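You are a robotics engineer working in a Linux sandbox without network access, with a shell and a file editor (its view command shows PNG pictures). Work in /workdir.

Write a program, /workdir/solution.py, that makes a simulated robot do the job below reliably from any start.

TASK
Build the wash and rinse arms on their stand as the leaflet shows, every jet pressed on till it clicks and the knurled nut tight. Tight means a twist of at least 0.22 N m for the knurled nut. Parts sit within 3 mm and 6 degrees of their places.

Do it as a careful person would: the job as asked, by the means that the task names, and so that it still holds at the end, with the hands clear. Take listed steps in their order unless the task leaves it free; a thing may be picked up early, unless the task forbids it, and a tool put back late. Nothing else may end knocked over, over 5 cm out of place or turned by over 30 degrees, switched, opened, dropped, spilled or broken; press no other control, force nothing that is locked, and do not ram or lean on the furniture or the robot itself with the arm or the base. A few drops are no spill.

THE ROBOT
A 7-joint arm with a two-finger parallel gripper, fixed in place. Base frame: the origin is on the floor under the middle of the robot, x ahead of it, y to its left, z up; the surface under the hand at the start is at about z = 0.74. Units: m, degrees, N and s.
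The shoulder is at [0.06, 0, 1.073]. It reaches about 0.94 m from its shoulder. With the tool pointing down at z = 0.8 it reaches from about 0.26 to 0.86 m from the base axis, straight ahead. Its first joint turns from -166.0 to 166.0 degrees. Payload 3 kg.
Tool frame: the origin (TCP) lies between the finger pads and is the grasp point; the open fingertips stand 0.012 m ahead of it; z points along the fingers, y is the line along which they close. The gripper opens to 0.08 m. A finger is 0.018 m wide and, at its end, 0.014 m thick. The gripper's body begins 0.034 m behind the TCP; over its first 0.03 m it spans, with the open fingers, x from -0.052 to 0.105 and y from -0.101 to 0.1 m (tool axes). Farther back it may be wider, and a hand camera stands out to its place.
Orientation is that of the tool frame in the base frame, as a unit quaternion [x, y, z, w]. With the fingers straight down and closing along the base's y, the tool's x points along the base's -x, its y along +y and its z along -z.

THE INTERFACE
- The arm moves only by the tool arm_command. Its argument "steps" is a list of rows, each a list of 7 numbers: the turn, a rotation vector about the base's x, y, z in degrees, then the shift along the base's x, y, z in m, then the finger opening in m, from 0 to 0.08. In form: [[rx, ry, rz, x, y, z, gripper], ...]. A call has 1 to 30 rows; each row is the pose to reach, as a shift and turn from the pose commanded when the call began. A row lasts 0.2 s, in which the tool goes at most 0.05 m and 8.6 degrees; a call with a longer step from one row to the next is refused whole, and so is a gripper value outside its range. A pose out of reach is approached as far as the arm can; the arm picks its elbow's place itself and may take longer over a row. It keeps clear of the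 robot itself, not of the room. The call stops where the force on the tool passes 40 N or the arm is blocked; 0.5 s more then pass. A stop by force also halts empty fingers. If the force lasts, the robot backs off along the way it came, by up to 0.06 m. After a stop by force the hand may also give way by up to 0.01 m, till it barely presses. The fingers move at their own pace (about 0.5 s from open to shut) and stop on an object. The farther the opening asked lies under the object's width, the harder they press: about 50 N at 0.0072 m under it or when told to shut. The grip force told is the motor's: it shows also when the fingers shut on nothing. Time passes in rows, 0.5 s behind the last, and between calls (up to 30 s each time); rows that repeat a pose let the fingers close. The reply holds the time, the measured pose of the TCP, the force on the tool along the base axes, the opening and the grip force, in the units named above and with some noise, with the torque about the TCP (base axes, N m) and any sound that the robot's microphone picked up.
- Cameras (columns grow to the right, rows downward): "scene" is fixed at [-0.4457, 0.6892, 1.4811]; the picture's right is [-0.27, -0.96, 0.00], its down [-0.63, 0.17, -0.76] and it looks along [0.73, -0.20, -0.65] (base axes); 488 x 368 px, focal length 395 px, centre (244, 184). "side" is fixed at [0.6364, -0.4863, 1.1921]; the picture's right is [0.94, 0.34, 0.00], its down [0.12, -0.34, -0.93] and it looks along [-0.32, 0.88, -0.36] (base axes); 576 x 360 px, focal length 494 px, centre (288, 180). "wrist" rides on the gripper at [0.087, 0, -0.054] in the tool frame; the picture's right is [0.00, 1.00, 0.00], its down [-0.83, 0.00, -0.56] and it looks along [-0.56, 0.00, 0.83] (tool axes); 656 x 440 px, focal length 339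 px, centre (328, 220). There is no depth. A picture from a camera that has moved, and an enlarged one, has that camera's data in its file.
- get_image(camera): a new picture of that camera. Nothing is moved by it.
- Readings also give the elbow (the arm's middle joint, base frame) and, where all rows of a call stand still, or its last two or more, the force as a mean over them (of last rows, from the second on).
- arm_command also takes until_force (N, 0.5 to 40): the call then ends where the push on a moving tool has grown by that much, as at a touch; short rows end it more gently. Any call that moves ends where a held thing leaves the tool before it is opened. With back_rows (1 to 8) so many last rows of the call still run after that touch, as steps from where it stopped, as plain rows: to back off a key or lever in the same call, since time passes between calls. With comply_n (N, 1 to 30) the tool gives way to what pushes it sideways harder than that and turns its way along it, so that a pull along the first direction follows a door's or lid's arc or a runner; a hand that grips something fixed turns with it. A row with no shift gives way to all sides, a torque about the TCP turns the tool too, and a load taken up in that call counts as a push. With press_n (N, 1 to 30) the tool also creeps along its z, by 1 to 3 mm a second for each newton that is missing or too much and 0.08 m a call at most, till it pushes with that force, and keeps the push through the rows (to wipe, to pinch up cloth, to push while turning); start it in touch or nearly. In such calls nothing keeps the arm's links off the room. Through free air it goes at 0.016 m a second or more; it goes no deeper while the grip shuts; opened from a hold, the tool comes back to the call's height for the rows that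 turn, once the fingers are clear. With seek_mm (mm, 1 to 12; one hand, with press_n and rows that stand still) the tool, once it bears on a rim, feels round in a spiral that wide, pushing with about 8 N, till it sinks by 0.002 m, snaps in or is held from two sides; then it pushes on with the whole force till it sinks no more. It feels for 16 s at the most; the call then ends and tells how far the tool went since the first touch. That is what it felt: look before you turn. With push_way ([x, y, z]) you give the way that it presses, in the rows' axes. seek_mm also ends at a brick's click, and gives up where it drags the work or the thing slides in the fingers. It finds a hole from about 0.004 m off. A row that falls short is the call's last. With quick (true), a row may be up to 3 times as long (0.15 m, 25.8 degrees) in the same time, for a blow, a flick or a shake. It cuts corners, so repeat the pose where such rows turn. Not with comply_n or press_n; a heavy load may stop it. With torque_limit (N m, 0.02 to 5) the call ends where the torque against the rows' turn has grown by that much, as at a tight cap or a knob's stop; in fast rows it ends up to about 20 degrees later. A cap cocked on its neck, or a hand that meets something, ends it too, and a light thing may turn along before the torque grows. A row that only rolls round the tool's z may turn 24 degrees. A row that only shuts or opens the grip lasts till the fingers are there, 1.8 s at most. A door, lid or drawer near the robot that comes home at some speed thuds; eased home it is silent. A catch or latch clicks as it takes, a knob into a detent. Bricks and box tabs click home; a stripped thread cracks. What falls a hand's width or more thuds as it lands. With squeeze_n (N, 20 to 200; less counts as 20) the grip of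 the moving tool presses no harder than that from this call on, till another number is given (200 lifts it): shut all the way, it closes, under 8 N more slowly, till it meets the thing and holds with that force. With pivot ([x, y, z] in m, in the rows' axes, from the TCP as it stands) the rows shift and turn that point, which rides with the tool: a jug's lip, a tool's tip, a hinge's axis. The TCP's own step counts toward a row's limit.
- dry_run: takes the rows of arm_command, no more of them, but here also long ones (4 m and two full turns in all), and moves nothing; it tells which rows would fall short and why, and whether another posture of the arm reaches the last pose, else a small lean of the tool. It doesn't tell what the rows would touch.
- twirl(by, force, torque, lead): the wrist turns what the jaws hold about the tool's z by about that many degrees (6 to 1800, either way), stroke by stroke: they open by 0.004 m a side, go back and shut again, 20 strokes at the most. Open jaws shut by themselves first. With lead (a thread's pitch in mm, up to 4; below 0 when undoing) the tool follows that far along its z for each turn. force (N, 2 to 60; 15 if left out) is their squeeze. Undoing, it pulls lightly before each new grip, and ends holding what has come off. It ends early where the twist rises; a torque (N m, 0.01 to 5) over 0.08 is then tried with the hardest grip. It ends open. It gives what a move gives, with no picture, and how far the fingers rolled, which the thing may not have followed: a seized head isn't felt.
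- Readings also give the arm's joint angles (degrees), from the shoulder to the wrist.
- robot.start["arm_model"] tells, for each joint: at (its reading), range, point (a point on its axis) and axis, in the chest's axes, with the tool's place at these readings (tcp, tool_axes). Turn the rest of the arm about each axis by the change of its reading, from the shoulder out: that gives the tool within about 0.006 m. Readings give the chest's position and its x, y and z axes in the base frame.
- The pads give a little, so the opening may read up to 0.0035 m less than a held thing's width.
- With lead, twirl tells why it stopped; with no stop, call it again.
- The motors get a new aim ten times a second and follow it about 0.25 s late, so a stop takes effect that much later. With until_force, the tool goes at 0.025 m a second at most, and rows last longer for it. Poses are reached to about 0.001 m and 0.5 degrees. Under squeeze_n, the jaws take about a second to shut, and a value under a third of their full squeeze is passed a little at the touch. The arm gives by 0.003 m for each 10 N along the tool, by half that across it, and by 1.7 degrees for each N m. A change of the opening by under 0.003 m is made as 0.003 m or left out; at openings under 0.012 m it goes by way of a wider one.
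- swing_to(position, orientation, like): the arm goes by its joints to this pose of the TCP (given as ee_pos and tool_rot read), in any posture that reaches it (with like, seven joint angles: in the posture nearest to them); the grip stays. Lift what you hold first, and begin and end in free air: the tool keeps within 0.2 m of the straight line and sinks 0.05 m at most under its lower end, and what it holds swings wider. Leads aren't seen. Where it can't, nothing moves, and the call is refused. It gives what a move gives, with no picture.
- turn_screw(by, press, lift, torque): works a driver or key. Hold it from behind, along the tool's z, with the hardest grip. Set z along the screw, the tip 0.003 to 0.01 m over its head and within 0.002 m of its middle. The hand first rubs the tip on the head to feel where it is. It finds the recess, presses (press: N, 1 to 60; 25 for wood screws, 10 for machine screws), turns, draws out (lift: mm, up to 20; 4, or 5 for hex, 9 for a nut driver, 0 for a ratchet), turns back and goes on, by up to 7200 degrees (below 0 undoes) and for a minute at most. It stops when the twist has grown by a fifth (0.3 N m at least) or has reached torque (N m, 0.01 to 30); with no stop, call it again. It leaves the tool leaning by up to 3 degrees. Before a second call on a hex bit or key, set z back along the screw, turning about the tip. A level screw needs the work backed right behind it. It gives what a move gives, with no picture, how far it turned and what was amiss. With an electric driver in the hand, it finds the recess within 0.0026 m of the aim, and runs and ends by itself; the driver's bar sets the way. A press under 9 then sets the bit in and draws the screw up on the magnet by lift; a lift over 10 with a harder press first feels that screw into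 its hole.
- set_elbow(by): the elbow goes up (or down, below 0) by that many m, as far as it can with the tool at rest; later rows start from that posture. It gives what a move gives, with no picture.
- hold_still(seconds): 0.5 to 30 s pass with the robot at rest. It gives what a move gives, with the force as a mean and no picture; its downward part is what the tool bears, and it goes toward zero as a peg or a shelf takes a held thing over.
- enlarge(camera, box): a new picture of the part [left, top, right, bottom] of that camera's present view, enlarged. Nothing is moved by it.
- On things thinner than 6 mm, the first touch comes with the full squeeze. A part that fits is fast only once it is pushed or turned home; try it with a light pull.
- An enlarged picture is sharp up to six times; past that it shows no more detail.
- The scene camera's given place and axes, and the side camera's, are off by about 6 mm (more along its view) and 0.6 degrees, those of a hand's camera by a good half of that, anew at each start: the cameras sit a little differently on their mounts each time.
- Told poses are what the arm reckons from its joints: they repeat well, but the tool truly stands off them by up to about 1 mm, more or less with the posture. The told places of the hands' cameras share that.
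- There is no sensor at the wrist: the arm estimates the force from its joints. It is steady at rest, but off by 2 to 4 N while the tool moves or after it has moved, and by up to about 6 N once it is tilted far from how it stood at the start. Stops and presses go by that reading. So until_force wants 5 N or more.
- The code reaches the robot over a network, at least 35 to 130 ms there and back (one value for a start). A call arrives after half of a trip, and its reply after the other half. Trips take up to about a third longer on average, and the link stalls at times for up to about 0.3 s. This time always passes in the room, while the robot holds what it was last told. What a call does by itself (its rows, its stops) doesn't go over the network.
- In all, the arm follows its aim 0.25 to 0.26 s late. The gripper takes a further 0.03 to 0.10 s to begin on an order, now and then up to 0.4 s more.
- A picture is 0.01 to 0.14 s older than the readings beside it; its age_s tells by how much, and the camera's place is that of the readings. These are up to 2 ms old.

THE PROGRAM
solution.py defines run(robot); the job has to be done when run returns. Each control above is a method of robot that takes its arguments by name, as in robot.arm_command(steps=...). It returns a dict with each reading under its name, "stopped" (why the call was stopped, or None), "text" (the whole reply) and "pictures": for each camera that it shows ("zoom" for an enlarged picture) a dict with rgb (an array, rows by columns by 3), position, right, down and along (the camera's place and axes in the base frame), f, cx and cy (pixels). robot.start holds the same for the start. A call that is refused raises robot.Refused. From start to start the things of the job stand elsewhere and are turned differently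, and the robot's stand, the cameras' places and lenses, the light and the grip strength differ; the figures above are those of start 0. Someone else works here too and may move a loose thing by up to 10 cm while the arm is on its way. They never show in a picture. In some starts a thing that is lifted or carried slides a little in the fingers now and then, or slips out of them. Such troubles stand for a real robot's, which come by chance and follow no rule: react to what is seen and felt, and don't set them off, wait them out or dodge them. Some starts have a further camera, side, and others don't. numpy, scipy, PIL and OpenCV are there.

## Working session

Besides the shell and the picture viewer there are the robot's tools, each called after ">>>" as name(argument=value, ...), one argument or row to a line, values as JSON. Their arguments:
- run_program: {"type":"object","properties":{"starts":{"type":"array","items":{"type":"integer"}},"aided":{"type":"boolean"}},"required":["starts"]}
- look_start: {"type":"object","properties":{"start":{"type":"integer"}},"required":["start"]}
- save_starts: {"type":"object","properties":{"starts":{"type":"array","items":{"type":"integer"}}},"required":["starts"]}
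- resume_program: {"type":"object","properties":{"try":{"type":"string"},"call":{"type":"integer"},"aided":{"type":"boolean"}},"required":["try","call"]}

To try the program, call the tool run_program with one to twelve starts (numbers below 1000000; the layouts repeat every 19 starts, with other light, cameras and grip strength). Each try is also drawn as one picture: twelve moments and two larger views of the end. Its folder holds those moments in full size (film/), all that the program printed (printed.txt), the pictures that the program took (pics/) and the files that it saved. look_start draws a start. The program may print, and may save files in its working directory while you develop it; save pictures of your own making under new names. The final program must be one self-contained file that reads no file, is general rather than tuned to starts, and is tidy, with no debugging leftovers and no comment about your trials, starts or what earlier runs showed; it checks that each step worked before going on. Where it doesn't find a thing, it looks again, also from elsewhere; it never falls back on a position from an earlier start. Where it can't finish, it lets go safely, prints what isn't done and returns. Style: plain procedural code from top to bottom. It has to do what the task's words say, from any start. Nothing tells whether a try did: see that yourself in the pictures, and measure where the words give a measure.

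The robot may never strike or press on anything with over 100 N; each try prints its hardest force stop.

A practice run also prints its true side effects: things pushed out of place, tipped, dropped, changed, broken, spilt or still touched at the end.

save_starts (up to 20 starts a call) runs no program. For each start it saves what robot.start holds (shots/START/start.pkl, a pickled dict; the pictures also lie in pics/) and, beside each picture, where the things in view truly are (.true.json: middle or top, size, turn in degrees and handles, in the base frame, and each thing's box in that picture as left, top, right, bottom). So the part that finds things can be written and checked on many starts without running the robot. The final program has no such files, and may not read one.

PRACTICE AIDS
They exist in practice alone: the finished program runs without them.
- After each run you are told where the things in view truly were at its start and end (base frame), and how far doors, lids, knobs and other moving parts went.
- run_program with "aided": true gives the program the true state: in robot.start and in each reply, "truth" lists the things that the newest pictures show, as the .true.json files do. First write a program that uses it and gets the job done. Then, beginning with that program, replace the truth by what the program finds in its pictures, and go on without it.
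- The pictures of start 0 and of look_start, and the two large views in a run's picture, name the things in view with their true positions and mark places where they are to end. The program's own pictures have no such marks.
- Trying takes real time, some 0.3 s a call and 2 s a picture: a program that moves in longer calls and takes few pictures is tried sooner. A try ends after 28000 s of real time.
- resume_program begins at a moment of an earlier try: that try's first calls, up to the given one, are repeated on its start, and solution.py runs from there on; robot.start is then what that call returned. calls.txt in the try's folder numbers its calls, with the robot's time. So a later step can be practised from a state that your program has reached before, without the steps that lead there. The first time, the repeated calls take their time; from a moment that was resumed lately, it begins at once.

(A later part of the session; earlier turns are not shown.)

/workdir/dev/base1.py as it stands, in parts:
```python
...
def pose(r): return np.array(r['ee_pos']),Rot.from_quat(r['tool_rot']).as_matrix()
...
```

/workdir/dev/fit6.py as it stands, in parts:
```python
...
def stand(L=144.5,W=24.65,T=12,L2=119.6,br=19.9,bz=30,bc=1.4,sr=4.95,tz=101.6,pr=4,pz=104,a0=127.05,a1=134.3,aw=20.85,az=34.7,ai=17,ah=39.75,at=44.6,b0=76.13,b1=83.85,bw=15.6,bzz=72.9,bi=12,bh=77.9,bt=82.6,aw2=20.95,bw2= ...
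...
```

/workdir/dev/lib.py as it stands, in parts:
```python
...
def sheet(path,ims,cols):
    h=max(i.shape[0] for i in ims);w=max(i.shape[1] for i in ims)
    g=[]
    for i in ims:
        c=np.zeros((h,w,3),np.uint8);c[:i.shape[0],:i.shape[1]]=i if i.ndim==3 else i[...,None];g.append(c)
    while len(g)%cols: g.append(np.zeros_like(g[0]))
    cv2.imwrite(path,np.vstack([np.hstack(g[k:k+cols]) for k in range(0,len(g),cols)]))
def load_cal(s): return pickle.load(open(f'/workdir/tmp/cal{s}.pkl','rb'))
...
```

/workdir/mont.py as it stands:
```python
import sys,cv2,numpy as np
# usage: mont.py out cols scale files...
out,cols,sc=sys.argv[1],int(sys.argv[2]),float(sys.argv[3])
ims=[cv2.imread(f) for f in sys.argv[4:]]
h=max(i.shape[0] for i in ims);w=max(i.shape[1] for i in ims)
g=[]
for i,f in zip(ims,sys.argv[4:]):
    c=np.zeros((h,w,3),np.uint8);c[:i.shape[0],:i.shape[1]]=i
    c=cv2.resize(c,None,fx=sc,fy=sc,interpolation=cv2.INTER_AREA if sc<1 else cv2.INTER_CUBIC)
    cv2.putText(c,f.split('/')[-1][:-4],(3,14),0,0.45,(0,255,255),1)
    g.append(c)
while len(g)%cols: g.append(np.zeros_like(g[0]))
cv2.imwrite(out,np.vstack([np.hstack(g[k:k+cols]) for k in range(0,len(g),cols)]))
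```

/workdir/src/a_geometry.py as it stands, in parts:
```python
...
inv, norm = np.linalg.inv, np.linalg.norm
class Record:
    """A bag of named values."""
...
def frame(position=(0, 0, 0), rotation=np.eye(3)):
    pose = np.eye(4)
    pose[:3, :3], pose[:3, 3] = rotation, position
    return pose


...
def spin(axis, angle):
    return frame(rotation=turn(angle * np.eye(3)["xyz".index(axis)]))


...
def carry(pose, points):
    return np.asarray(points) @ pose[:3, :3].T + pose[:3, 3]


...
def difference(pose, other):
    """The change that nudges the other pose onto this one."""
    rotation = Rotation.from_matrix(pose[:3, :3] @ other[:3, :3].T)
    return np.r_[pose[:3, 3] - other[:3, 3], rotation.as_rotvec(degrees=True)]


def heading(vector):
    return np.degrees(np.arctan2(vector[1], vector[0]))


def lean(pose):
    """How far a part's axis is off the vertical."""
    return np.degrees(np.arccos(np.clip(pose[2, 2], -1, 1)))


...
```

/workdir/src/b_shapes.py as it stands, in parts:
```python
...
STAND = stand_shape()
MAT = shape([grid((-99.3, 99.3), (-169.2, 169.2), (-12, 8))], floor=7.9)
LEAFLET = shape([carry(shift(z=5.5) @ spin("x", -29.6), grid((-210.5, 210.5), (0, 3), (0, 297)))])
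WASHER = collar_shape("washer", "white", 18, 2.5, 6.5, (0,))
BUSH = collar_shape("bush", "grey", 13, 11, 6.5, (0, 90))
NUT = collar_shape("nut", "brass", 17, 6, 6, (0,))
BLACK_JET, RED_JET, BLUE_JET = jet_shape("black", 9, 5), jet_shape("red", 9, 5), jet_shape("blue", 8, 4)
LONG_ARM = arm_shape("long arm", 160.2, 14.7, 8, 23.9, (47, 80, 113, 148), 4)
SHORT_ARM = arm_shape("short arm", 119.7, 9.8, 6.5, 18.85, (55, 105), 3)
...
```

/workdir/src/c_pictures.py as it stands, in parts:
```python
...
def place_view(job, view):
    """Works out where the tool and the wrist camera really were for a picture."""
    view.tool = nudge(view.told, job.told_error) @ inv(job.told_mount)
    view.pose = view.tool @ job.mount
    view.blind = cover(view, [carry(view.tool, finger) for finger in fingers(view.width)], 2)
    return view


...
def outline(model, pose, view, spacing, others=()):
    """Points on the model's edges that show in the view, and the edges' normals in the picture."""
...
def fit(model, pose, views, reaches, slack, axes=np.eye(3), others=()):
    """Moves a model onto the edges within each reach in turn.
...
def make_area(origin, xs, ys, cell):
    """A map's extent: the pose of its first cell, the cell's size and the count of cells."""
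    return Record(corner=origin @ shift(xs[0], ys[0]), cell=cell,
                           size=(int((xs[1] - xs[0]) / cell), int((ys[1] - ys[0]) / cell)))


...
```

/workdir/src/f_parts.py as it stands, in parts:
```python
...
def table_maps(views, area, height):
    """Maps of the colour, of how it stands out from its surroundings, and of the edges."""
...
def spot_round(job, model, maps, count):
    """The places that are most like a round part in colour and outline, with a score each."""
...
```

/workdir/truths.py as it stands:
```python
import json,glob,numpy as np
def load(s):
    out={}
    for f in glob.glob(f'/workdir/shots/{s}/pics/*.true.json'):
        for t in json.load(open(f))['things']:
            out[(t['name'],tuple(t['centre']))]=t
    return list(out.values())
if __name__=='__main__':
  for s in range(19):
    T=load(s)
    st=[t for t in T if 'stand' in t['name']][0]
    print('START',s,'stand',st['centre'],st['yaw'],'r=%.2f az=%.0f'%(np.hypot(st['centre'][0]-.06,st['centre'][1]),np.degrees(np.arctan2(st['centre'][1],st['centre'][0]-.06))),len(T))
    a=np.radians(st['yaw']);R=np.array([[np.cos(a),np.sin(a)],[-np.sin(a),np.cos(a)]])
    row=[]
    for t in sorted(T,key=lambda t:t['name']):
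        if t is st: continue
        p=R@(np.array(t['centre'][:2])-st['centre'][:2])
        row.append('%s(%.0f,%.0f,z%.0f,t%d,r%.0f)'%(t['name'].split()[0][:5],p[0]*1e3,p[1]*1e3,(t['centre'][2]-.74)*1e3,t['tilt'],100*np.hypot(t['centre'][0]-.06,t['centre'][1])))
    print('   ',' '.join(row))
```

>>> run_program(
  starts=[0,4,9,11,12,16],
)

```text
start 0: the program ran to its end; ended at 310 s after 218 calls; force stops 0; side effects: none; picture: runs/013_start0/film.png
truly, at the start (base frame, m): spray arm stand middle [0.333, 0.476, 0.792], turned -48.0 degrees; thrust washer middle [0.261, 0.728, 0.758], turned -45.0 degrees; long wash arm middle [0.066, 0.726, 0.76], turned -133.0 degrees; spacer bush middle [0.518, 0.387, 0.759], turned -73.0 degrees; short rinse arm middle [0.685, 0.263, 0.758], turned -160.0 degrees; thrust washer middle [0.587, 0.403, 0.758], turned -45.0 degrees; black wash jet middle [0.054, 0.628, 0.757], turned -33.0 degrees; black wash jet middle [0.049, 0.537, 0.757], turned 19.0 degrees; black wash jet middle [-0.011, 0.569, 0.749], turned -14.0 degrees; black wash jet middle [0.112, 0.57, 0.757], turned 57.0 degrees; black wash jet middle [0.175, 0.548, 0.749], turned -75.0 degrees; black wash jet middle [0.219, 0.611, 0.749], turned 45.0 degrees; red drive jet middle [0.223, 0.776, 0.757], turned -160.0 degrees; red drive jet middle [0.152, 0.715, 0.757], turned 7.0 degrees; blue rinse jet middle [0.469, 0.33, 0.756], turned 45.0 degrees; blue rinse jet middle [0.48, 0.367, 0.748], turned 22.0 degrees
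truly, at the end (base frame, m): spray arm stand middle [0.333, 0.476, 0.792], turned -48.0 degrees; thrust washer middle [0.261, 0.728, 0.758], turned -45.0 degrees; long wash arm middle [0.066, 0.726, 0.76], turned -133.0 degrees; spacer bush middle [0.518, 0.387, 0.759], turned -73.0 degrees; short rinse arm middle [0.685, 0.263, 0.758], turned -160.0 degrees; thrust washer middle [0.587, 0.403, 0.758], turned -45.0 degrees; black wash jet middle [0.054, 0.628, 0.757], turned -33.0 degrees; black wash jet middle [0.049, 0.537, 0.757], turned 19.0 degrees; black wash jet middle [-0.011, 0.569, 0.749], turned -14.0 degrees; black wash jet middle [0.112, 0.57, 0.757], turned 57.0 degrees; black wash jet middle [0.175, 0.548, 0.749], turned -75.0 degrees; black wash jet middle [0.219, 0.611, 0.749], turned 45.0 degrees; red drive jet middle [0.223, 0.776, 0.757], turned -160.0 degrees; red drive jet middle [0.152, 0.715, 0.757], turned 7.0 degrees; blue rinse jet middle [0.469, 0.33, 0.756], turned 45.0 degrees; blue rinse jet middle [0.48, 0.367, 0.748], turned 22.0 degrees
['stopped', 'text', 'taken', 'pictures']
18 309.8

start 4: the program ran to its end; ended at 316 s after 220 calls; force stops 0; side effects: none; picture: runs/013_start4/film.png
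truly, at the start (base frame, m): spray arm stand middle [0.249, 0.548, 0.792], turned 0.0 degrees; thrust washer middle [-0.013, 0.636, 0.758], turned 4.0 degrees; long wash arm middle [-0.126, 0.503, 0.76], turned 94.0 degrees; spacer bush middle [0.429, 0.669, 0.755], turned 10.0 degrees; short rinse arm middle [0.628, 0.534, 0.758], turned -179.0 degrees; thrust washer middle [0.48, 0.65, 0.758], turned 0.0 degrees; black wash jet middle [-0.025, 0.428, 0.757], turned 7.0 degrees; black wash jet middle [0.01, 0.353, 0.757], turned 133.0 degrees; black wash jet middle [0.066, 0.356, 0.749], turned -87.0 degrees; black wash jet middle [-0.077, 0.474, 0.757], turned -61.0 degrees; black wash jet middle [0.035, 0.48, 0.757], turned 30.0 degrees; black wash jet middle [-0.021, 0.533, 0.757], turned -47.0 degrees; red drive jet middle [-0.016, 0.771, 0.749], turned 8.0 degrees; red drive jet middle [0.024, 0.742, 0.749], turned -77.0 degrees; blue rinse jet middle [0.66, 0.6, 0.748], turned -21.0 degrees; blue rinse jet middle [0.453, 0.377, 0.756], turned 149.0 degrees
truly, at the end (base frame, m): spray arm stand middle [0.249, 0.548, 0.792], turned 0.0 degrees; thrust washer middle [-0.013, 0.636, 0.758], turned 4.0 degrees; long wash arm middle [-0.126, 0.503, 0.76], turned 94.0 degrees; spacer bush middle [0.429, 0.669, 0.755], turned 10.0 degrees; short rinse arm middle [0.628, 0.534, 0.758], turned -179.0 degrees; thrust washer middle [0.48, 0.65, 0.758], turned 0.0 degrees; black wash jet middle [-0.025, 0.428, 0.757], turned 7.0 degrees; black wash jet middle [0.01, 0.353, 0.757], turned 133.0 degrees; black wash jet middle [0.066, 0.356, 0.749], turned -87.0 degrees; black wash jet middle [-0.077, 0.474, 0.757], turned -61.0 degrees; black wash jet middle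 [0.035, 0.48, 0.757], turned 30.0 degrees; black wash jet middle [-0.021, 0.533, 0.757], turned -47.0 degrees; red drive jet middle [-0.016, 0.771, 0.749], turned 8.0 degrees; red drive jet middle [0.024, 0.742, 0.749], turned -77.0 degrees; blue rinse jet middle [0.66, 0.6, 0.748], turned -21.0 degrees; blue rinse jet middle [0.453, 0.377, 0.756], turned 149.0 degrees
['stopped', 'text', 'taken', 'pictures']
18 315.5

start 9: the program ran to its end; ended at 309 s after 218 calls; force stops 0; side effects: none; picture: runs/013_start9/film.png
truly, at the start (base frame, m): spray arm stand middle [0.354, 0.42, 0.792], turned -47.0 degrees; thrust washer middle [0.262, 0.658, 0.758], turned -45.0 degrees; long wash arm middle [0.087, 0.656, 0.76], turned 45.0 degrees; spacer bush middle [0.504, 0.342, 0.752], turned 40.0 degrees; short rinse arm middle [0.691, 0.216, 0.758], turned 144.0 degrees; thrust washer middle [0.587, 0.332, 0.758], turned -45.0 degrees; black wash jet middle [0.058, 0.43, 0.749], turned -147.0 degrees; black wash jet middle [0.047, 0.539, 0.757], turned -29.0 degrees; black wash jet middle [0.081, 0.555, 0.757], turned -45.0 degrees; black wash jet middle [0.004, 0.453, 0.749], turned -137.0 degrees; black wash jet middle [0.141, 0.617, 0.757], turned 60.0 degrees; black wash jet middle [0.096, 0.594, 0.757], turned -82.0 degrees; red drive jet middle [0.316, 0.747, 0.749], turned 125.0 degrees; red drive jet middle [0.226, 0.612, 0.757], turned 120.0 degrees; blue rinse jet middle [0.571, 0.202, 0.756], turned -95.0 degrees; blue rinse jet middle [0.411, 0.23, 0.748], turned 133.0 degrees
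truly, at the end (base frame, m): spray arm stand middle [0.354, 0.42, 0.792], turned -47.0 degrees; thrust washer middle [0.262, 0.658, 0.758], turned -45.0 degrees; long wash arm middle [0.087, 0.656, 0.76], turned 45.0 degrees; spacer bush middle [0.504, 0.342, 0.752], turned 40.0 degrees; short rinse arm middle [0.691, 0.216, 0.758], turned 144.0 degrees; thrust washer middle [0.587, 0.332, 0.758], turned -45.0 degrees; black wash jet middle [0.058, 0.43, 0.749], turned -147.0 degrees; black wash jet middle [0.047, 0.539, 0.757], turned -29.0 degrees; black wash jet middle [0.081, 0.555, 0.757], turned -45.0 degrees; black wash jet middle [0.004, 0.453, 0.749], turned -137.0 degrees; black wash jet middle [0.141, 0.617, 0.757], turned 60.0 degrees; black wash jet middle [0.096, 0.594, 0.757], turned -82.0 degrees; red drive jet middle [0.316, 0.747, 0.749], turned 125.0 degrees; red drive jet middle [0.226, 0.612, 0.757], turned 120.0 degrees; blue rinse jet middle [0.571, 0.202, 0.756], turned -95.0 degrees; blue rinse jet middle [0.411, 0.23, 0.748], turned 133.0 degrees
['stopped', 'text', 'taken', 'pictures']
18 308.9

start 11: the program ran to its end; ended at 308 s after 219 calls; force stops 0; side effects: none; picture: runs/013_start11/film.png
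truly, at the start (base frame, m): spray arm stand middle [0.427, 0.51, 0.792], turned -44.0 degrees; thrust washer middle [0.368, 0.764, 0.758], turned -45.0 degrees; long wash arm middle [0.205, 0.758, 0.76], turned 49.0 degrees; spacer bush middle [0.778, 0.441, 0.751], turned 139.0 degrees; short rinse arm middle [0.661, 0.167, 0.757], turned 61.0 degrees; thrust washer middle [0.693, 0.439, 0.758], turned -45.0 degrees; black wash jet middle [0.172, 0.641, 0.757], turned -97.0 degrees; black wash jet middle [0.203, 0.545, 0.757], turned -109.0 degrees; black wash jet middle [0.148, 0.549, 0.749], turned -96.0 degrees; black wash jet middle [0.259, 0.612, 0.757], turned 77.0 degrees; black wash jet middle [0.288, 0.635, 0.757], turned 23.0 degrees; black wash jet middle [0.223, 0.673, 0.757], turned 88.0 degrees; red drive jet middle [0.167, 0.846, 0.749], turned 57.0 degrees; red drive jet middle [0.389, 0.804, 0.757], turned -166.0 degrees; blue rinse jet middle [0.557, 0.192, 0.756], turned 53.0 degrees; blue rinse jet middle [0.481, 0.235, 0.756], turned 80.0 degrees
truly, at the end (base frame, m): spray arm stand middle [0.427, 0.51, 0.792], turned -44.0 degrees; thrust washer middle [0.368, 0.764, 0.758], turned -45.0 degrees; long wash arm middle [0.205, 0.758, 0.76], turned 49.0 degrees; spacer bush middle [0.778, 0.441, 0.751], turned 139.0 degrees; short rinse arm middle [0.661, 0.167, 0.757], turned 61.0 degrees; thrust washer middle [0.693, 0.439, 0.758], turned -45.0 degrees; black wash jet middle [0.172, 0.641, 0.757], turned -97.0 degrees; black wash jet middle [0.203, 0.545, 0.757], turned -109.0 degrees; black wash jet middle [0.148, 0.549, 0.749], turned -96.0 degrees; black wash jet middle [0.259, 0.612, 0.757], turned 77.0 degrees; black wash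 jet middle [0.288, 0.635, 0.757], turned 23.0 degrees; black wash jet middle [0.223, 0.673, 0.757], turned 88.0 degrees; red drive jet middle [0.167, 0.846, 0.749], turned 57.0 degrees; red drive jet middle [0.389, 0.804, 0.757], turned -166.0 degrees; blue rinse jet middle [0.557, 0.192, 0.756], turned 53.0 degrees; blue rinse jet middle [0.481, 0.235, 0.756], turned 80.0 degrees
['stopped', 'text', 'taken', 'pictures']
18 307.6

start 12: the program ran to its end; ended at 316 s after 216 calls; force stops 0; side effects: none; picture: runs/013_start12/film.png
truly, at the start (base frame, m): spray arm stand middle [0.244, 0.512, 0.792], turned -2.0 degrees; thrust washer middle [0.037, 0.643, 0.758], turned -2.0 degrees; long wash arm middle [-0.089, 0.523, 0.76], turned 88.0 degrees; spacer bush middle [0.513, 0.717, 0.752], turned -173.0 degrees; short rinse arm middle [0.607, 0.518, 0.758], turned 88.0 degrees; thrust washer middle [0.491, 0.648, 0.758], turned -2.0 degrees; black wash jet middle [-0.152, 0.457, 0.749], turned 91.0 degrees; black wash jet middle [-0.05, 0.338, 0.749], turned 180.0 degrees; black wash jet middle [0.025, 0.509, 0.757], turned -9.0 degrees; black wash jet middle [-0.154, 0.511, 0.749], turned -72.0 degrees; black wash jet middle [-0.033, 0.413, 0.757], turned 18.0 degrees; black wash jet middle [0.02, 0.421, 0.757], turned -2.0 degrees; red drive jet middle [0.015, 0.81, 0.749], turned 102.0 degrees; red drive jet middle [-0.007, 0.633, 0.757], turned 114.0 degrees; blue rinse jet middle [0.576, 0.371, 0.756], turned -125.0 degrees; blue rinse jet middle [0.551, 0.502, 0.756], turned -32.0 degrees
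truly, at the end (base frame, m): spray arm stand middle [0.244, 0.512, 0.792], turned -2.0 degrees; thrust washer middle [0.037, 0.643, 0.758], turned -2.0 degrees; long wash arm middle [-0.089, 0.523, 0.76], turned 88.0 degrees; spacer bush middle [0.513, 0.717, 0.752], turned -173.0 degrees; short rinse arm middle [0.607, 0.518, 0.758], turned 88.0 degrees; thrust washer middle [0.491, 0.648, 0.758], turned -2.0 degrees; black wash jet middle [-0.152, 0.457, 0.749], turned 91.0 degrees; black wash jet middle [-0.05, 0.338, 0.749], turned 180.0 degrees; black wash jet middle [0.025, 0.509, 0.757], turned -9.0 degrees; black wash jet middle [-0.154, 0.511, 0.749], turned -72.0 degrees; black wash jet middle [-0.033, 0.413, 0.757], turned 18.0 degrees; black wash jet middle [0.02, 0.421, 0.757], turned -2.0 degrees; red drive jet middle [0.015, 0.81, 0.749], turned 102.0 degrees; red drive jet middle [-0.007, 0.633, 0.757], turned 114.0 degrees; blue rinse jet middle [0.576, 0.371, 0.756], turned -125.0 degrees; blue rinse jet middle [0.551, 0.502, 0.756], turned -32.0 degrees
['stopped', 'text', 'taken', 'pictures']
black jet -50 no free way for the hand
18 315.9

start 16: the program ran to its end; ended at 303 s after 218 calls; force stops 0; side effects: none; picture: runs/013_start16/film.png
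truly, at the start (base frame, m): spray arm stand middle [0.469, 0.38, 0.792], turned -41.0 degrees; thrust washer middle [0.403, 0.658, 0.758], turned -45.0 degrees; long wash arm middle [0.228, 0.655, 0.76], turned 45.0 degrees; spacer bush middle [0.702, 0.225, 0.759], turned -158.0 degrees; short rinse arm middle [0.725, 0.154, 0.758], turned 45.0 degrees; thrust washer middle [0.727, 0.328, 0.758], turned -45.0 degrees; black wash jet middle [0.264, 0.566, 0.757], turned 75.0 degrees; black wash jet middle [0.25, 0.43, 0.749], turned -36.0 degrees; black wash jet middle [0.182, 0.526, 0.757], turned 6.0 degrees; black wash jet middle [0.375, 0.534, 0.749], turned 94.0 degrees; black wash jet middle [0.271, 0.622, 0.757], turned 129.0 degrees; black wash jet middle [0.343, 0.524, 0.749], turned 49.0 degrees; red drive jet middle [0.452, 0.721, 0.749], turned -73.0 degrees; red drive jet middle [0.38, 0.74, 0.757], turned -36.0 degrees; blue rinse jet middle [0.86, 0.171, 0.748], turned 98.0 degrees; blue rinse jet middle [0.528, 0.125, 0.756], turned 37.0 degrees
truly, at the end (base frame, m): spray arm stand middle [0.413, 0.358, 0.792], turned -40.0 degrees; thrust washer middle [0.403, 0.658, 0.758], turned -45.0 degrees; long wash arm middle [0.228, 0.655, 0.76], turned 45.0 degrees; spacer bush middle [0.702, 0.225, 0.759], turned -158.0 degrees; short rinse arm middle [0.725, 0.154, 0.758], turned 45.0 degrees; thrust washer middle [0.727, 0.328, 0.758], turned -45.0 degrees; black wash jet middle [0.264, 0.566, 0.757], turned 75.0 degrees; black wash jet middle [0.25, 0.43, 0.749], turned -36.0 degrees; black wash jet middle [0.182, 0.526, 0.757], turned 6.0 degrees; black wash jet middle [0.375, 0.534, 0.749], turned 94.0 degrees; black wash jet middle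 [0.271, 0.622, 0.757], turned 129.0 degrees; black wash jet middle [0.343, 0.524, 0.749], turned 49.0 degrees; red drive jet middle [0.452, 0.721, 0.749], turned -73.0 degrees; red drive jet middle [0.38, 0.74, 0.757], turned -36.0 degrees; blue rinse jet middle [0.86, 0.171, 0.748], turned 98.0 degrees; blue rinse jet middle [0.528, 0.125, 0.756], turned 37.0 degrees
['stopped', 'text', 'taken', 'pictures']
18 302.5
```

```bash
df -h /workdir | tail -1; ls -la /workdir/runs/013*/close.pkl
```

```text
/dev/vda        252G  3.8G   78G   5% /
-rw-r--r-- 1 agent agent 135186909 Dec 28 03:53 /workdir/runs/013_start0/close.pkl
-rw-r--r-- 1 agent agent 132876127 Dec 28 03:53 /workdir/runs/013_start11/close.pkl
-rw-r--r-- 1 agent agent 132876125 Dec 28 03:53 /workdir/runs/013_start12/close.pkl
-rw-r--r-- 1 agent agent 135186909 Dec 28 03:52 /workdir/runs/013_start16/close.pkl
-rw-r--r-- 1 agent agent 135186909 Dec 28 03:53 /workdir/runs/013_start4/close.pkl
-rw-r--r-- 1 agent agent 135186909 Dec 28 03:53 /workdir/runs/013_start9/close.pkl
```

```bash
cd /workdir/dev && cat >> lib.py <<'EOF'
MODELS={m.name:m for m in (WASHER,BUSH,NUT,BLACK_JET,RED_JET,BLUE_JET,LONG_ARM,SHORT_ARM)}
def load_close(s,run='013'):
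    log=pickle.load(open(f'/workdir/runs/{run}_start{s}/close.pkl','rb'))
    job=Record(**log['job'],built=[],barren=[],loose=[]); job.furniture=list(zip((LEAFLET,MAT,MAT),log['furniture']))
    return job,log
EOF
cat > e1.py <<'EOF'
from lib import *
job,log=load_close(16)
print(job.stand[:3,3])
for v in log['survey']:
    place_view(job,v); f=fit(STAND,job.stand,[v],(3,2),(1,1,.1,.001,.001,.3)); print('survey',round(f.score,2),v.tool[:3,3])
for n,p,sc,L in log['parts']:
    for g in L:
        v=g[0]; P,_=outline(STAND,job.stand,v,4); f=fit(STAND,job.stand,[v],(3,2),(1,1,.1,.001,.001,.3)); 
        if len(P)>50: print(n,len(P),round(f.score,2),v.tool[:3,3],end=' | ')
EOF
python3 e1.py; cd ..; ls runs/013_start16/pics/*wrist.png | head -8;  python3 mont.py tmp/a.png 4 0.7 $(ls runs/013_start16/pics/*wrist.png | head -12)
```

```text
[468.69 380.43 739.55]
survey 0.78 [ 126.85  550.13 1060.12]
survey 0.72 [ 192.84  496.01 1060.24]
survey 0.7 [ 278.26  504.91 1060.27]
survey 0.68 [ 468.82  276.12 1060.6 ]
survey 0.67 [ 391.49  313.42 1060.28]
survey 0.73 [ 363.28  393.87 1060.2 ]
survey 0.68 [ 630.11  230.91 1060.61]
survey 0.65 [ 616.78  146.3  1060.55]
survey 0.69 [ 666.53   77.28 1060.29]
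long arm 96 0.75 [154.39 622.07 896.11] | short arm 81 0.06 [706.7  119.32 910.45] | short arm 65 0.2 [767.81 121.71 906.09] | blue jet 71 0.07 [547.2  204.82 848.63] | blue jet 109 0.04 [571.38 184.32 853.57] | blue jet 132 0.07 [585.65 182.36 852.81] | blue jet 83 0.07 [526.01 122.86 853.3 ] | blue jet 131 0.06 [540.22 120.1  852.65] | blue jet 51 0.06 [493.85 137.6  853.27] | blue jet 106 0.05 [508.48 135.19 852.12] | nut 72 0.12 [593.54 261.31 845.32] | nut 124 0.11 [618.51 241.88 849.8 ] | nut 174 0.16 [633.16 240.79 848.93] | black jet 91 0.11 [234.04 557.22 848.43] | black jet 63 0.08 [153.44 514.04 848.27] | black jet 214 0.05 [341.76 529.35 840.48] | black jet 94 0.22 [373.82 529.73 845.35] | black jet 121 0.11 [386.33 536.74 844.4 ] | black jet 93 0.15 [241.84 610.81 848.94] | black jet 219 0.06 [310.11 517.11 839.91] | black jet 89 0.09 [342.24 517.2  844.8 ] | black jet 128 0.34 [354.56 524.85 844.54] | black jet 137 0.07 [219.75 421.29 840.04] | black jet 79 0.07 [251.73 423.78 845.08] | washer 64 0.04 [419.42 664.96 852.89] | bush 94 0.05 [698.61 222.78 854.17] | bush 63 0.25 [713.56 220.62 853.66] | runs/013_start16/pics/000_wrist.png
runs/013_start16/pics/002_wrist.png
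runs/013_start16/pics/005_wrist.png
runs/013_start16/pics/008_wrist.png
runs/013_start16/pics/012_wrist.png
runs/013_start16/pics/015_wrist.png
runs/013_start16/pics/018_wrist.png
runs/013_start16/pics/022_wrist.png
```

View /workdir/tmp/a.png

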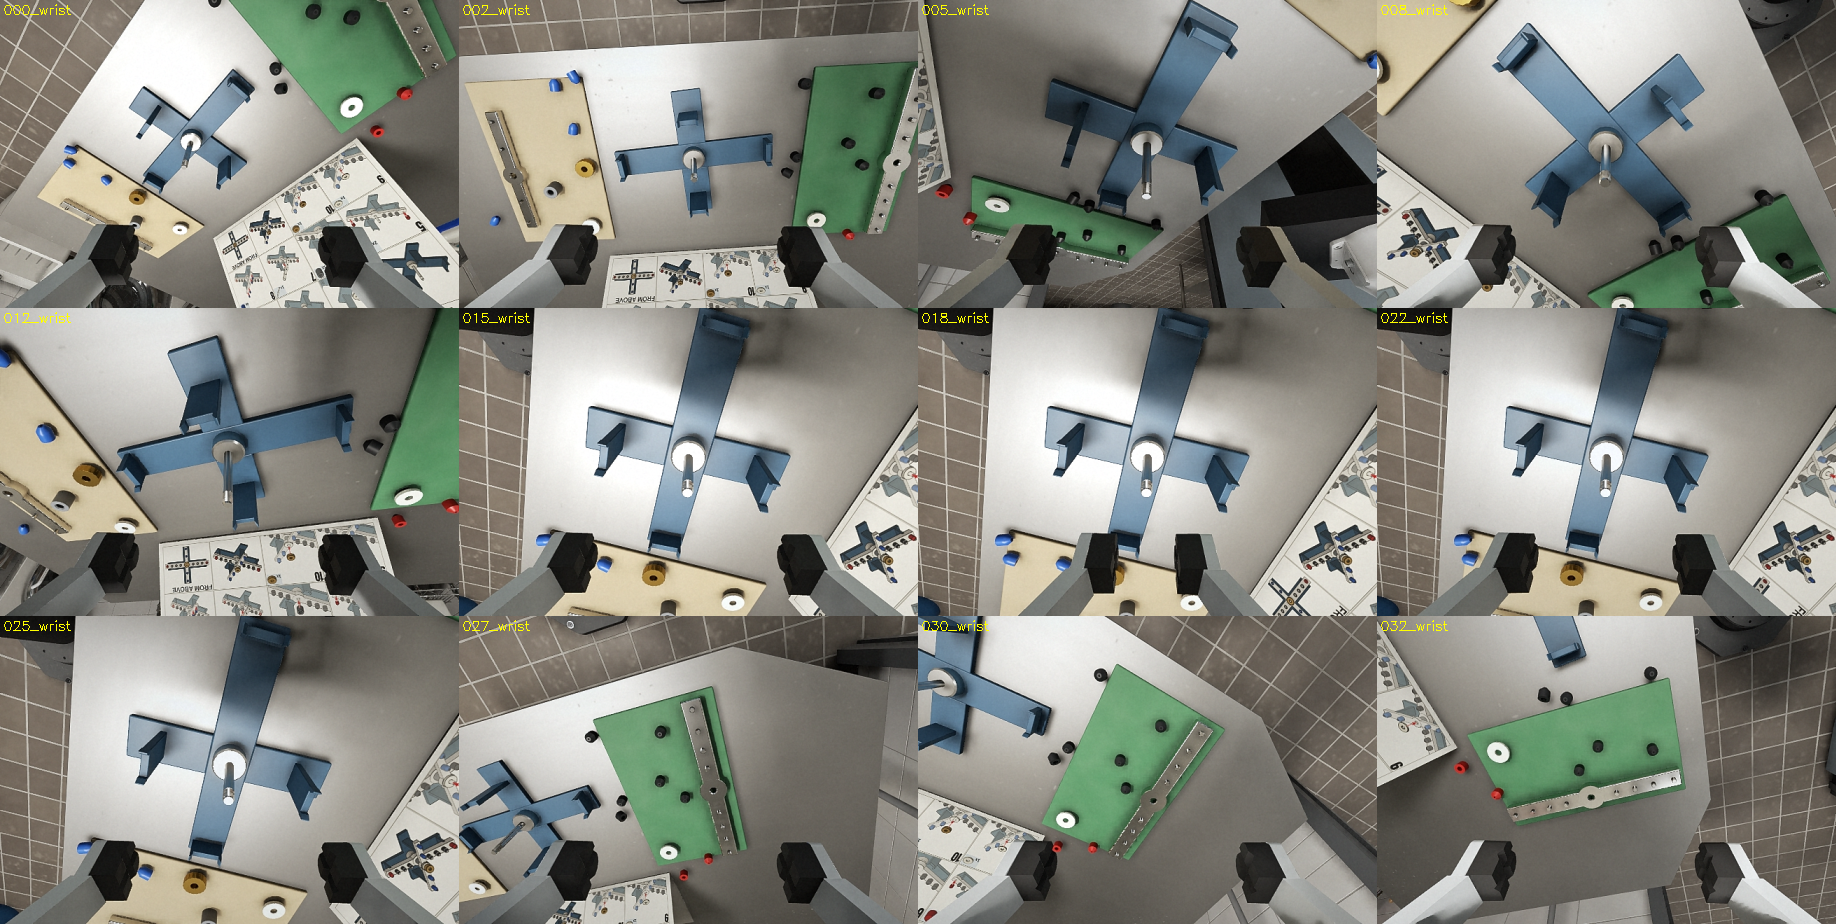

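```bash
cd /workdir/dev && cat > e2.py <<'EOF'
from lib import *
ims=[]
for s,idx in ((0,(4,5,8,9,14,15,17)),(9,(2,6,8,13,14,16,17))):
    job,log=load_close(s)
    for i in idx:
        n,p,sc,L=log['parts'][i]
        for g in L:
            if g: ims.append(cv2.resize(g[1].rgb[50:390,158:498,::-1],None,fx=.62,fy=.62,interpolation=cv2.INTER_AREA))
            else: ims.append(np.zeros((10,10,3),np.uint8))
sheet('../tmp/a.png',ims,9)
EOF
python3 e2.py
```

```text
(no output)
```

View /workdir/tmp/a.png

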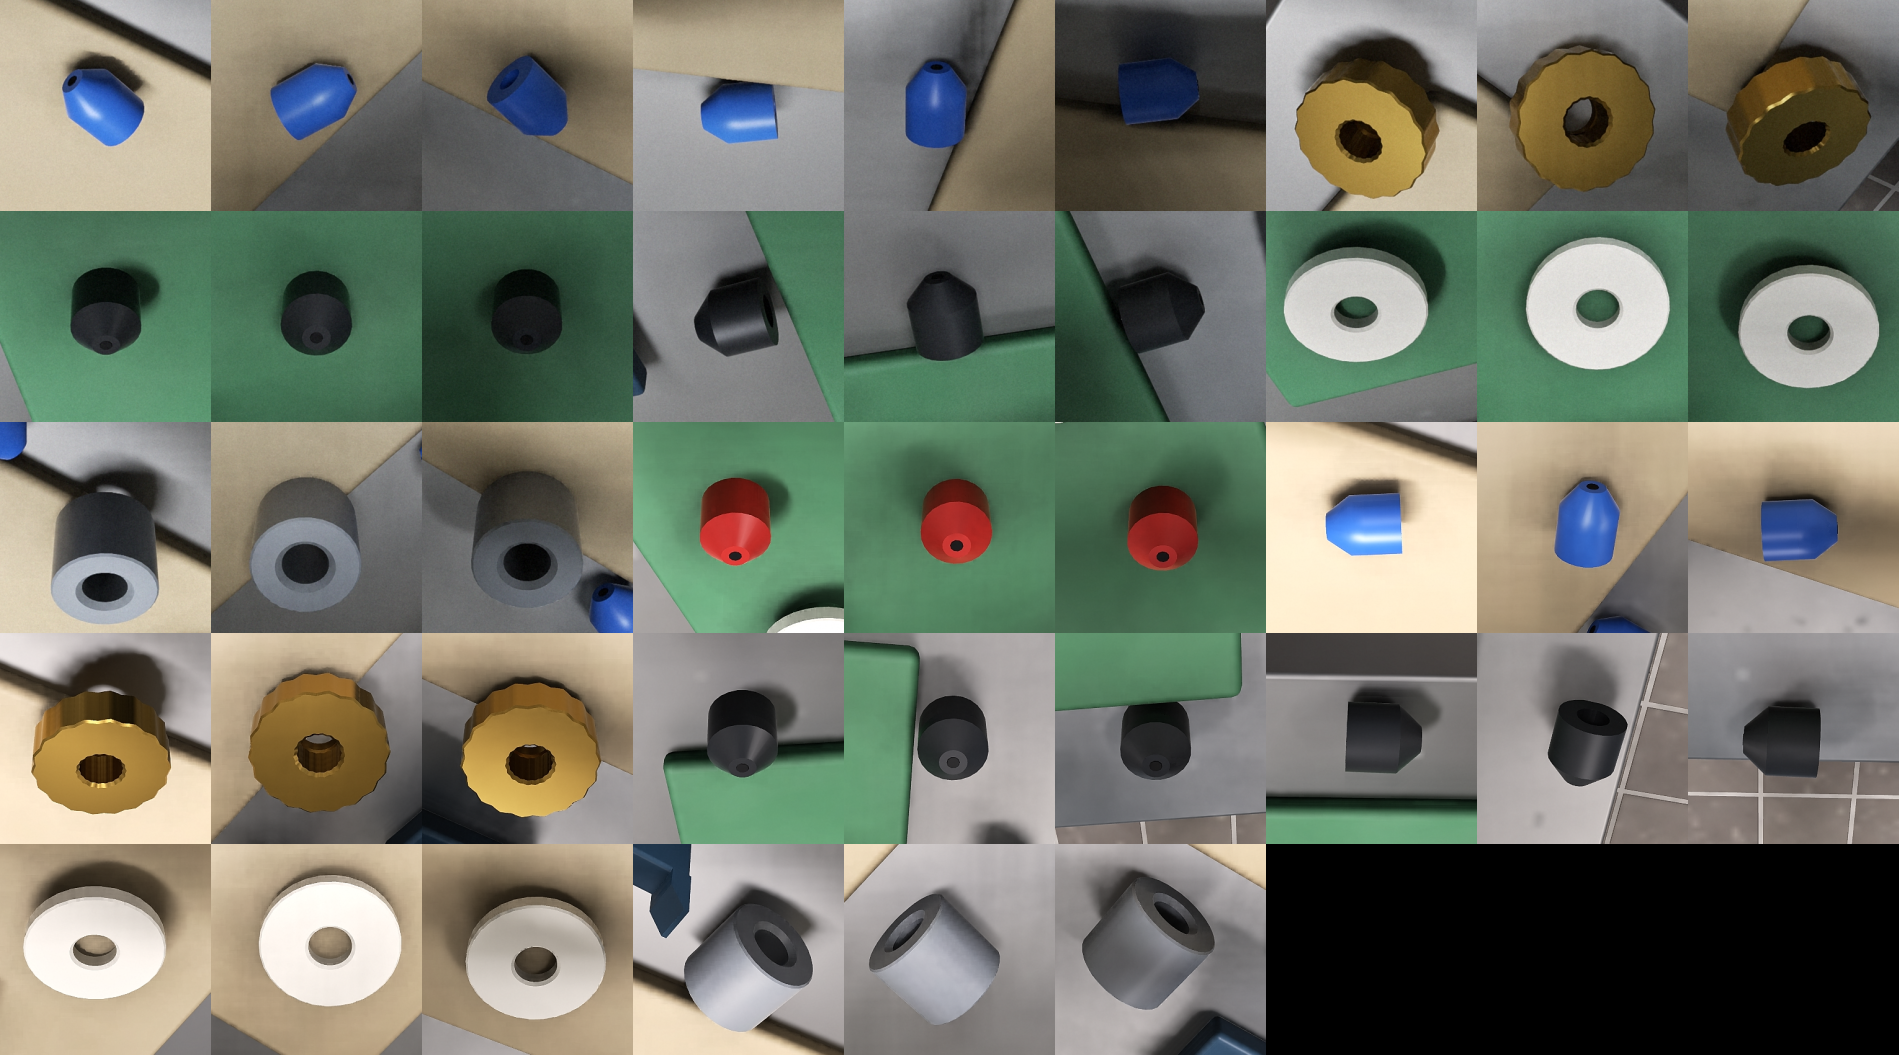

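```bash
cd /workdir/dev && cat > e3.py <<'EOF'
from lib import *
def rest_poses(model):
    return [spin('z',yaw)@spin('y',tilt) for tilt in model.rests for yaw in (range(0,360 if model.family=='jet' else 180,36) if 0<tilt<180 else [0])]
def pose_fit(job,model,pose,L,verbose=False):
    wide=[g[0] for g in L]; zoom=[g[1] for g in L]
    area=make_area(frame((*pose[:2,3],job.table)),(-70,70),(-70,70),1.5)
    maps=table_maps(wide,area,pose[2,3]-job.table)
    spots=[(sc,p) for sc,p in spot_round(job,model,maps,4) if norm((p-pose[:3,3])[:2])<22]
    sc,p=spots[0] if spots else (0,pose[:3,3].copy())
    p[2]=pose[2,3]
    others=[(m,q) for m,q in job.furniture if m is MAT]
    F=[fit(model,frame(p)@R,zoom,(5,3.5,2.2),(5,5,5,15,15,15)) for R in rest_poses(model)]
    F=sorted(F,key=lambda f:-f.score)[:6]
    F=sorted([fit(model,f.pose,zoom,(2,1.5,1,.7,.5),(2,2,2,10,10,10),others=others) for f in F],key=lambda f:-f.score)
    rival=[f.score for f in F if (f.pose[:3,2]@F[0].pose[:3,2] if model.family=='jet' else abs(f.pose[:3,2]@F[0].pose[:3,2]))<.94]
    return F[0],(rival+[0])[0],sc,p
if __name__=='__main__':
  sel=eval(sys.argv[2]) if len(sys.argv)>2 else (0,1)
  out={}
  for s in eval(sys.argv[1]):
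    job,log=load_close(s); T=truths.load(s); t0=time.time(); row=[]
    for i,(n,p,sc,L) in enumerate(log['parts']):
        m=MODELS[n]; L=[L[k] for k in sel if k<len(L) and L[k]]
        if m.family=='arm': continue
        f,rival,sc,c=pose_fit(job,m,p,L); out[s,i]=f.pose
        d=[norm(1000*np.array(t['centre'])-f.pose[:3,3]) for t in T]; k=np.argmin(d)
        tr='d%.1f t%d'%(d[k],T[k]['tilt']) if d[k]<15 else '-'
        low=carry(f.pose,m.solids[0])[:,2].min()-job.table
        row.append('%s[%d] sp%.2f/%.0f %.2f/%.2f t%.0f lo%.1f (%s)'%(n[:5],len(L),sc,norm(c-f.pose[:3,3]),f.score,rival,lean(f.pose),low,tr))
        for g in L:
            for v in g: v.levels={}
    print(s,round(time.time()-t0),'s\n  '+'\n  '.join(' | '.join(row[k:k+4]) for k in range(0,len(row),4)))
  pickle.dump(out,open('../tmp/poses.pkl','wb'))
EOF
python3 -W ignore e3.py 0,4,9,11,12,16 0,1,2
```

```text
0 5 s
  red j[3] sp0.26/1 0.64/0.54 t1 lo8.0 (d0.6 t0) | red j[3] sp0.26/1 0.78/0.66 t0 lo8.4 (d0.9 t0) | blue [3] sp0.25/3 0.62/0.31 t89 lo7.9 (-) | blue [3] sp0.16/2 0.57/0.24 t90 lo0.0 (-)
  blue [3] sp0.17/2 0.60/0.28 t89 lo7.7 (d1.2 t90) | blue [3] sp0.14/3 0.55/0.28 t89 lo0.1 (d0.8 t90) | nut[3] sp0.08/1 0.24/0.00 t7 lo-0.9 (-) | black[3] sp0.21/1 0.74/0.66 t0 lo8.7 (d0.9 t0)
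  black[3] sp0.18/1 0.72/0.24 t132 lo0.2 (d0.8 t132) | black[3] sp0.21/1 0.69/0.61 t0 lo8.5 (d0.8 t0) | black[3] sp0.19/1 0.71/0.60 t0 lo8.5 (d0.8 t0) | black[3] sp0.16/1 0.74/0.65 t0 lo0.5 (d0.2 t0)
  black[3] sp0.13/1 0.71/0.33 t89 lo-0.0 (d1.0 t90) | washe[3] sp0.27/1 0.68/0.00 t1 lo15.9 (d0.4 t0) | washe[3] sp0.17/1 0.69/0.00 t0 lo16.0 (d0.6 t0) | bush[3] sp0.10/9 0.58/0.21 t0 lo8.1 (d0.8 t0)
4 5 s
  red j[3] sp0.26/1 0.73/0.61 t1 lo0.4 (d1.4 t0) | red j[3] sp0.28/1 0.66/0.56 t0 lo0.5 (d1.0 t0) | blue [3] sp0.20/1 0.56/0.26 t89 lo8.3 (-) | blue [3] sp0.20/1 0.50/0.33 t89 lo8.4 (d1.0 t90)
  blue [3] sp0.13/4 0.51/0.27 t122 lo-0.1 (d1.1 t125) | blue [3] sp0.15/2 0.45/0.29 t89 lo0.4 (-) | nut[3] sp0.13/5 0.39/0.00 t1 lo12.0 (-) | black[3] sp0.14/1 0.67/0.59 t0 lo9.0 (d0.7 t0)
  black[3] sp0.21/1 0.60/0.54 t0 lo8.8 (d0.7 t0) | black[3] sp0.20/1 0.56/0.48 t0 lo8.8 (d1.4 t0) | black[3] sp0.18/1 0.74/0.66 t0 lo8.9 (d0.5 t0) | black[3] sp0.18/2 0.67/0.59 t0 lo9.0 (d1.2 t0)
  black[3] sp0.12/3 0.53/0.32 t89 lo0.4 (d1.4 t90) | washe[3] sp0.27/1 0.63/0.00 t1 lo16.1 (d1.6 t0) | washe[3] sp0.07/1 0.63/0.00 t1 lo16.0 (d1.3 t0) | bush[3] sp0.06/6 0.27/0.21 t24 lo-4.2 (d6.8 t24)
9 4 s
  red j[3] sp0.26/2 0.60/0.50 t0 lo9.5 (d5.3 t0) | red j[3] sp0.28/2 0.63/0.51 t0 lo1.5 (d5.4 t0) | blue [3] sp0.27/1 0.42/0.23 t88 lo9.0 (-) | blue [3] sp0.27/1 0.45/0.23 t92 lo9.1 (d6.1 t90)
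  blue [3] sp0.26/1 0.49/0.24 t90 lo9.1 (-) | blue [3] sp0.13/2 0.47/0.26 t92 lo0.6 (d6.7 t90) | nut[3] sp0.08/5 0.35/0.00 t2 lo12.3 (-) | black[3] sp0.18/2 0.56/0.46 t1 lo9.5 (d5.2 t0)
  black[3] sp0.17/2 0.54/0.44 t1 lo9.6 (d5.3 t0) | black[3] sp0.14/2 0.48/0.40 t0 lo9.4 (d5.4 t0) | black[3] sp0.14/2 0.59/0.49 t1 lo9.2 (d5.5 t0) | black[3] sp0.14/2 0.56/0.45 t0 lo1.5 (d5.3 t0)
  black[3] sp0.15/1 0.59/0.24 t90 lo0.8 (d6.5 t90) | washe[3] sp0.26/1 0.47/0.00 t1 lo16.6 (d5.9 t0) | washe[3] sp0.11/1 0.47/0.00 t1 lo16.7 (d6.0 t0) | bush[3] sp0.09/3 0.37/0.23 t89 lo-2.7 (d9.2 t90)
11 4 s
  red j[3] sp0.24/1 0.57/0.45 t1 lo-0.4 (d1.3 t0) | red j[2] sp0.07/2 0.35/0.27 t178 lo1.7 (d6.9 t0) | blue [3] sp0.21/1 0.55/0.41 t89 lo8.2 (d1.1 t90) | blue [3] sp0.22/3 0.51/0.27 t89 lo8.3 (-)
  blue [3] sp0.18/1 0.55/0.38 t89 lo8.3 (-) | blue [3] sp0.13/4 0.60/0.41 t89 lo8.4 (d0.9 t90) | nut[3] sp0.12/6 0.41/0.00 t9 lo3.3 (-) | black[3] sp0.16/1 0.73/0.62 t0 lo8.2 (d1.2 t0)
  black[3] sp0.18/1 0.66/0.55 t1 lo8.1 (d1.1 t0) | black[3] sp0.16/1 0.74/0.63 t0 lo8.3 (d0.8 t0) | black[3] sp0.14/1 0.70/0.59 t0 lo8.2 (d1.1 t0) | black[3] sp0.15/1 0.63/0.54 t1 lo8.2 (d1.2 t0)
  black[3] sp0.14/2 0.65/0.56 t1 lo0.4 (d1.1 t0) | washe[3] sp0.24/1 0.70/0.00 t0 lo15.7 (d0.9 t0) | washe[3] sp0.17/0 0.61/0.00 t1 lo15.7 (d0.9 t0) | bush[3] sp0.09/1 0.55/0.30 t0 lo-0.4 (d1.5 t0)
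12 4 s
  red j[3] sp0.24/1 0.81/0.69 t0 lo8.7 (d1.2 t0) | red j[3] sp0.28/1 0.77/0.65 t0 lo0.9 (d1.4 t0) | blue [3] sp0.30/2 0.61/0.24 t89 lo8.3 (d0.3 t90) | blue [3] sp0.28/2 0.57/0.23 t89 lo8.6 (d0.7 t90)
  blue [3] sp0.23/2 0.62/0.25 t89 lo0.2 (-) | blue [3] sp0.19/2 0.63/0.20 t89 lo-0.1 (-) | nut[3] sp0.16/4 0.41/0.00 t0 lo12.1 (-) | black[3] sp0.20/1 0.74/0.63 t0 lo8.4 (d0.8 t0)
  black[3] sp0.20/1 0.72/0.61 t0 lo8.4 (d0.7 t0) | black[3] sp0.18/1 0.71/0.61 t0 lo8.4 (d0.8 t0) | black[3] sp0.18/1 0.77/0.68 t0 lo0.6 (d1.0 t0) | black[3] sp0.18/1 0.77/0.67 t0 lo0.3 (d0.7 t0)
  black[2] sp0.13/3 0.79/0.31 t90 lo-0.1 (d0.4 t90) | washe[3] sp0.23/1 0.74/0.00 t1 lo16.1 (d1.1 t0) | washe[3] sp0.11/1 0.64/0.00 t1 lo16.1 (d0.8 t0) | bush[3] sp0.06/5 0.55/0.28 t90 lo0.2 (d1.2 t90)
16 4 s
  red j[3] sp0.18/1 0.77/0.64 t0 lo8.5 (d1.3 t0) | red j[3] sp0.18/3 0.67/0.63 t180 lo0.5 (d0.7 t180) | blue [3] sp0.24/2 0.62/0.30 t89 lo8.1 (-) | blue [3] sp0.21/1 0.65/0.26 t90 lo8.3 (d1.0 t90)
  blue [3] sp0.22/2 0.58/0.23 t89 lo8.2 (-) | blue [3] sp0.22/3 0.59/0.38 t89 lo-0.2 (d0.9 t90) | nut[3] sp0.21/4 0.42/0.00 t1 lo12.0 (-) | black[3] sp0.17/1 0.77/0.66 t0 lo8.5 (d1.1 t0)
  black[3] sp0.17/1 0.77/0.67 t0 lo8.4 (d0.5 t0) | black[3] sp0.14/1 0.64/0.25 t132 lo0.3 (d0.9 t132) | black[3] sp0.17/1 0.67/0.60 t0 lo8.8 (d1.3 t0) | black[3] sp0.09/2 0.76/0.65 t0 lo0.5 (d0.9 t0)
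  black[3] sp0.11/2 0.80/0.69 t0 lo0.5 (d0.6 t0) | washe[3] sp0.26/0 0.73/0.00 t0 lo16.1 (d0.6 t0) | washe[3] sp0.11/1 0.65/0.00 t0 lo15.8 (d0.8 t0) | bush[3] sp0.13/1 0.66/0.28 t0 lo8.1 (d1.1 t0)
```

```bash
cd /workdir/dev && cat > e4.py <<'EOF'
from lib import *
job,log=load_close(9); j0,_=load_cal(9)
print(job.stand[:3,3],heading(job.stand[:3,0]),j0.stand[:3,3],heading(j0.stand[:3,0]))
print(difference(job.mount,job.told_mount),difference(j0.mount,j0.told_mount),job.told_error,j0.told_error)
for v in log['survey']:
    a=v.pose.copy(); place_view(job,v); f=fit(STAND,job.stand,[v],(8,5,3,2),(5,5,.1,.001,.001,2)); print('survey',round(f.score,2),difference(f.pose,job.stand),difference(v.tool,v.read))
EOF
python3 e4.py; cd ..;  python3 mont.py tmp/a.png 4 0.7 $(ls runs/013_start9/pics/0[012]*.png | sed -n 4,19p)
```

```text
[352.83 420.65 732.72] -47.33169475366851 [353.27 420.6  739.18] -47.38911082585422
[ 6.08 -1.77  4.85 -0.18 -0.39  0.06] [ 6.36 -1.57 -1.78 -0.17 -0.36 -0.12] [-0.88  0.65 -0.17  0.11  0.01 -0.11] [-0.82  0.59  0.08  0.04  0.   -0.35]
survey 0.78 [-0.2   0.41 -0.01  0.   -0.   -0.05] [ 0.39  0.08  0.1   0.05 -0.03 -0.  ]
survey 0.77 [-0.2   0.08 -0.02  0.    0.   -0.07] [ 0.22 -0.24 -0.47  0.01  0.03  0.01]
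survey 0.69 [ 0.02  0.41  0.01  0.    0.   -0.16] [ 0.01  0.28 -0.01 -0.03 -0.01 -0.02]
survey 0.65 [ 0.5   0.11  0.01  0.   -0.    0.01] [-0.01  0.32  0.12  0.01 -0.    0.04]
survey 0.68 [ 0.48  0.11  0.    0.    0.   -0.06] [ 0.17  0.09  0.04 -0.01  0.08  0.03]
survey 0.71 [ 0.34 -0.33 -0.    0.   -0.   -0.  ] [-0.01 -0.47 -0.38  0.04  0.08  0.05]
survey 0.72 [ 0.84  0.41 -0.    0.    0.   -0.16] [-0.05 -0.13 -0.34  0.05 -0.   -0.04]
survey 0.72 [ 0.73 -0.49 -0.01 -0.   -0.    0.11] [ 0.27 -0.03  0.29  0.03  0.   -0.05]
survey 0.7 [ 0.73  0.2   0.    0.   -0.   -0.1 ] [ 0.27  0.32 -0.07  0.07  0.09  0.05]
```

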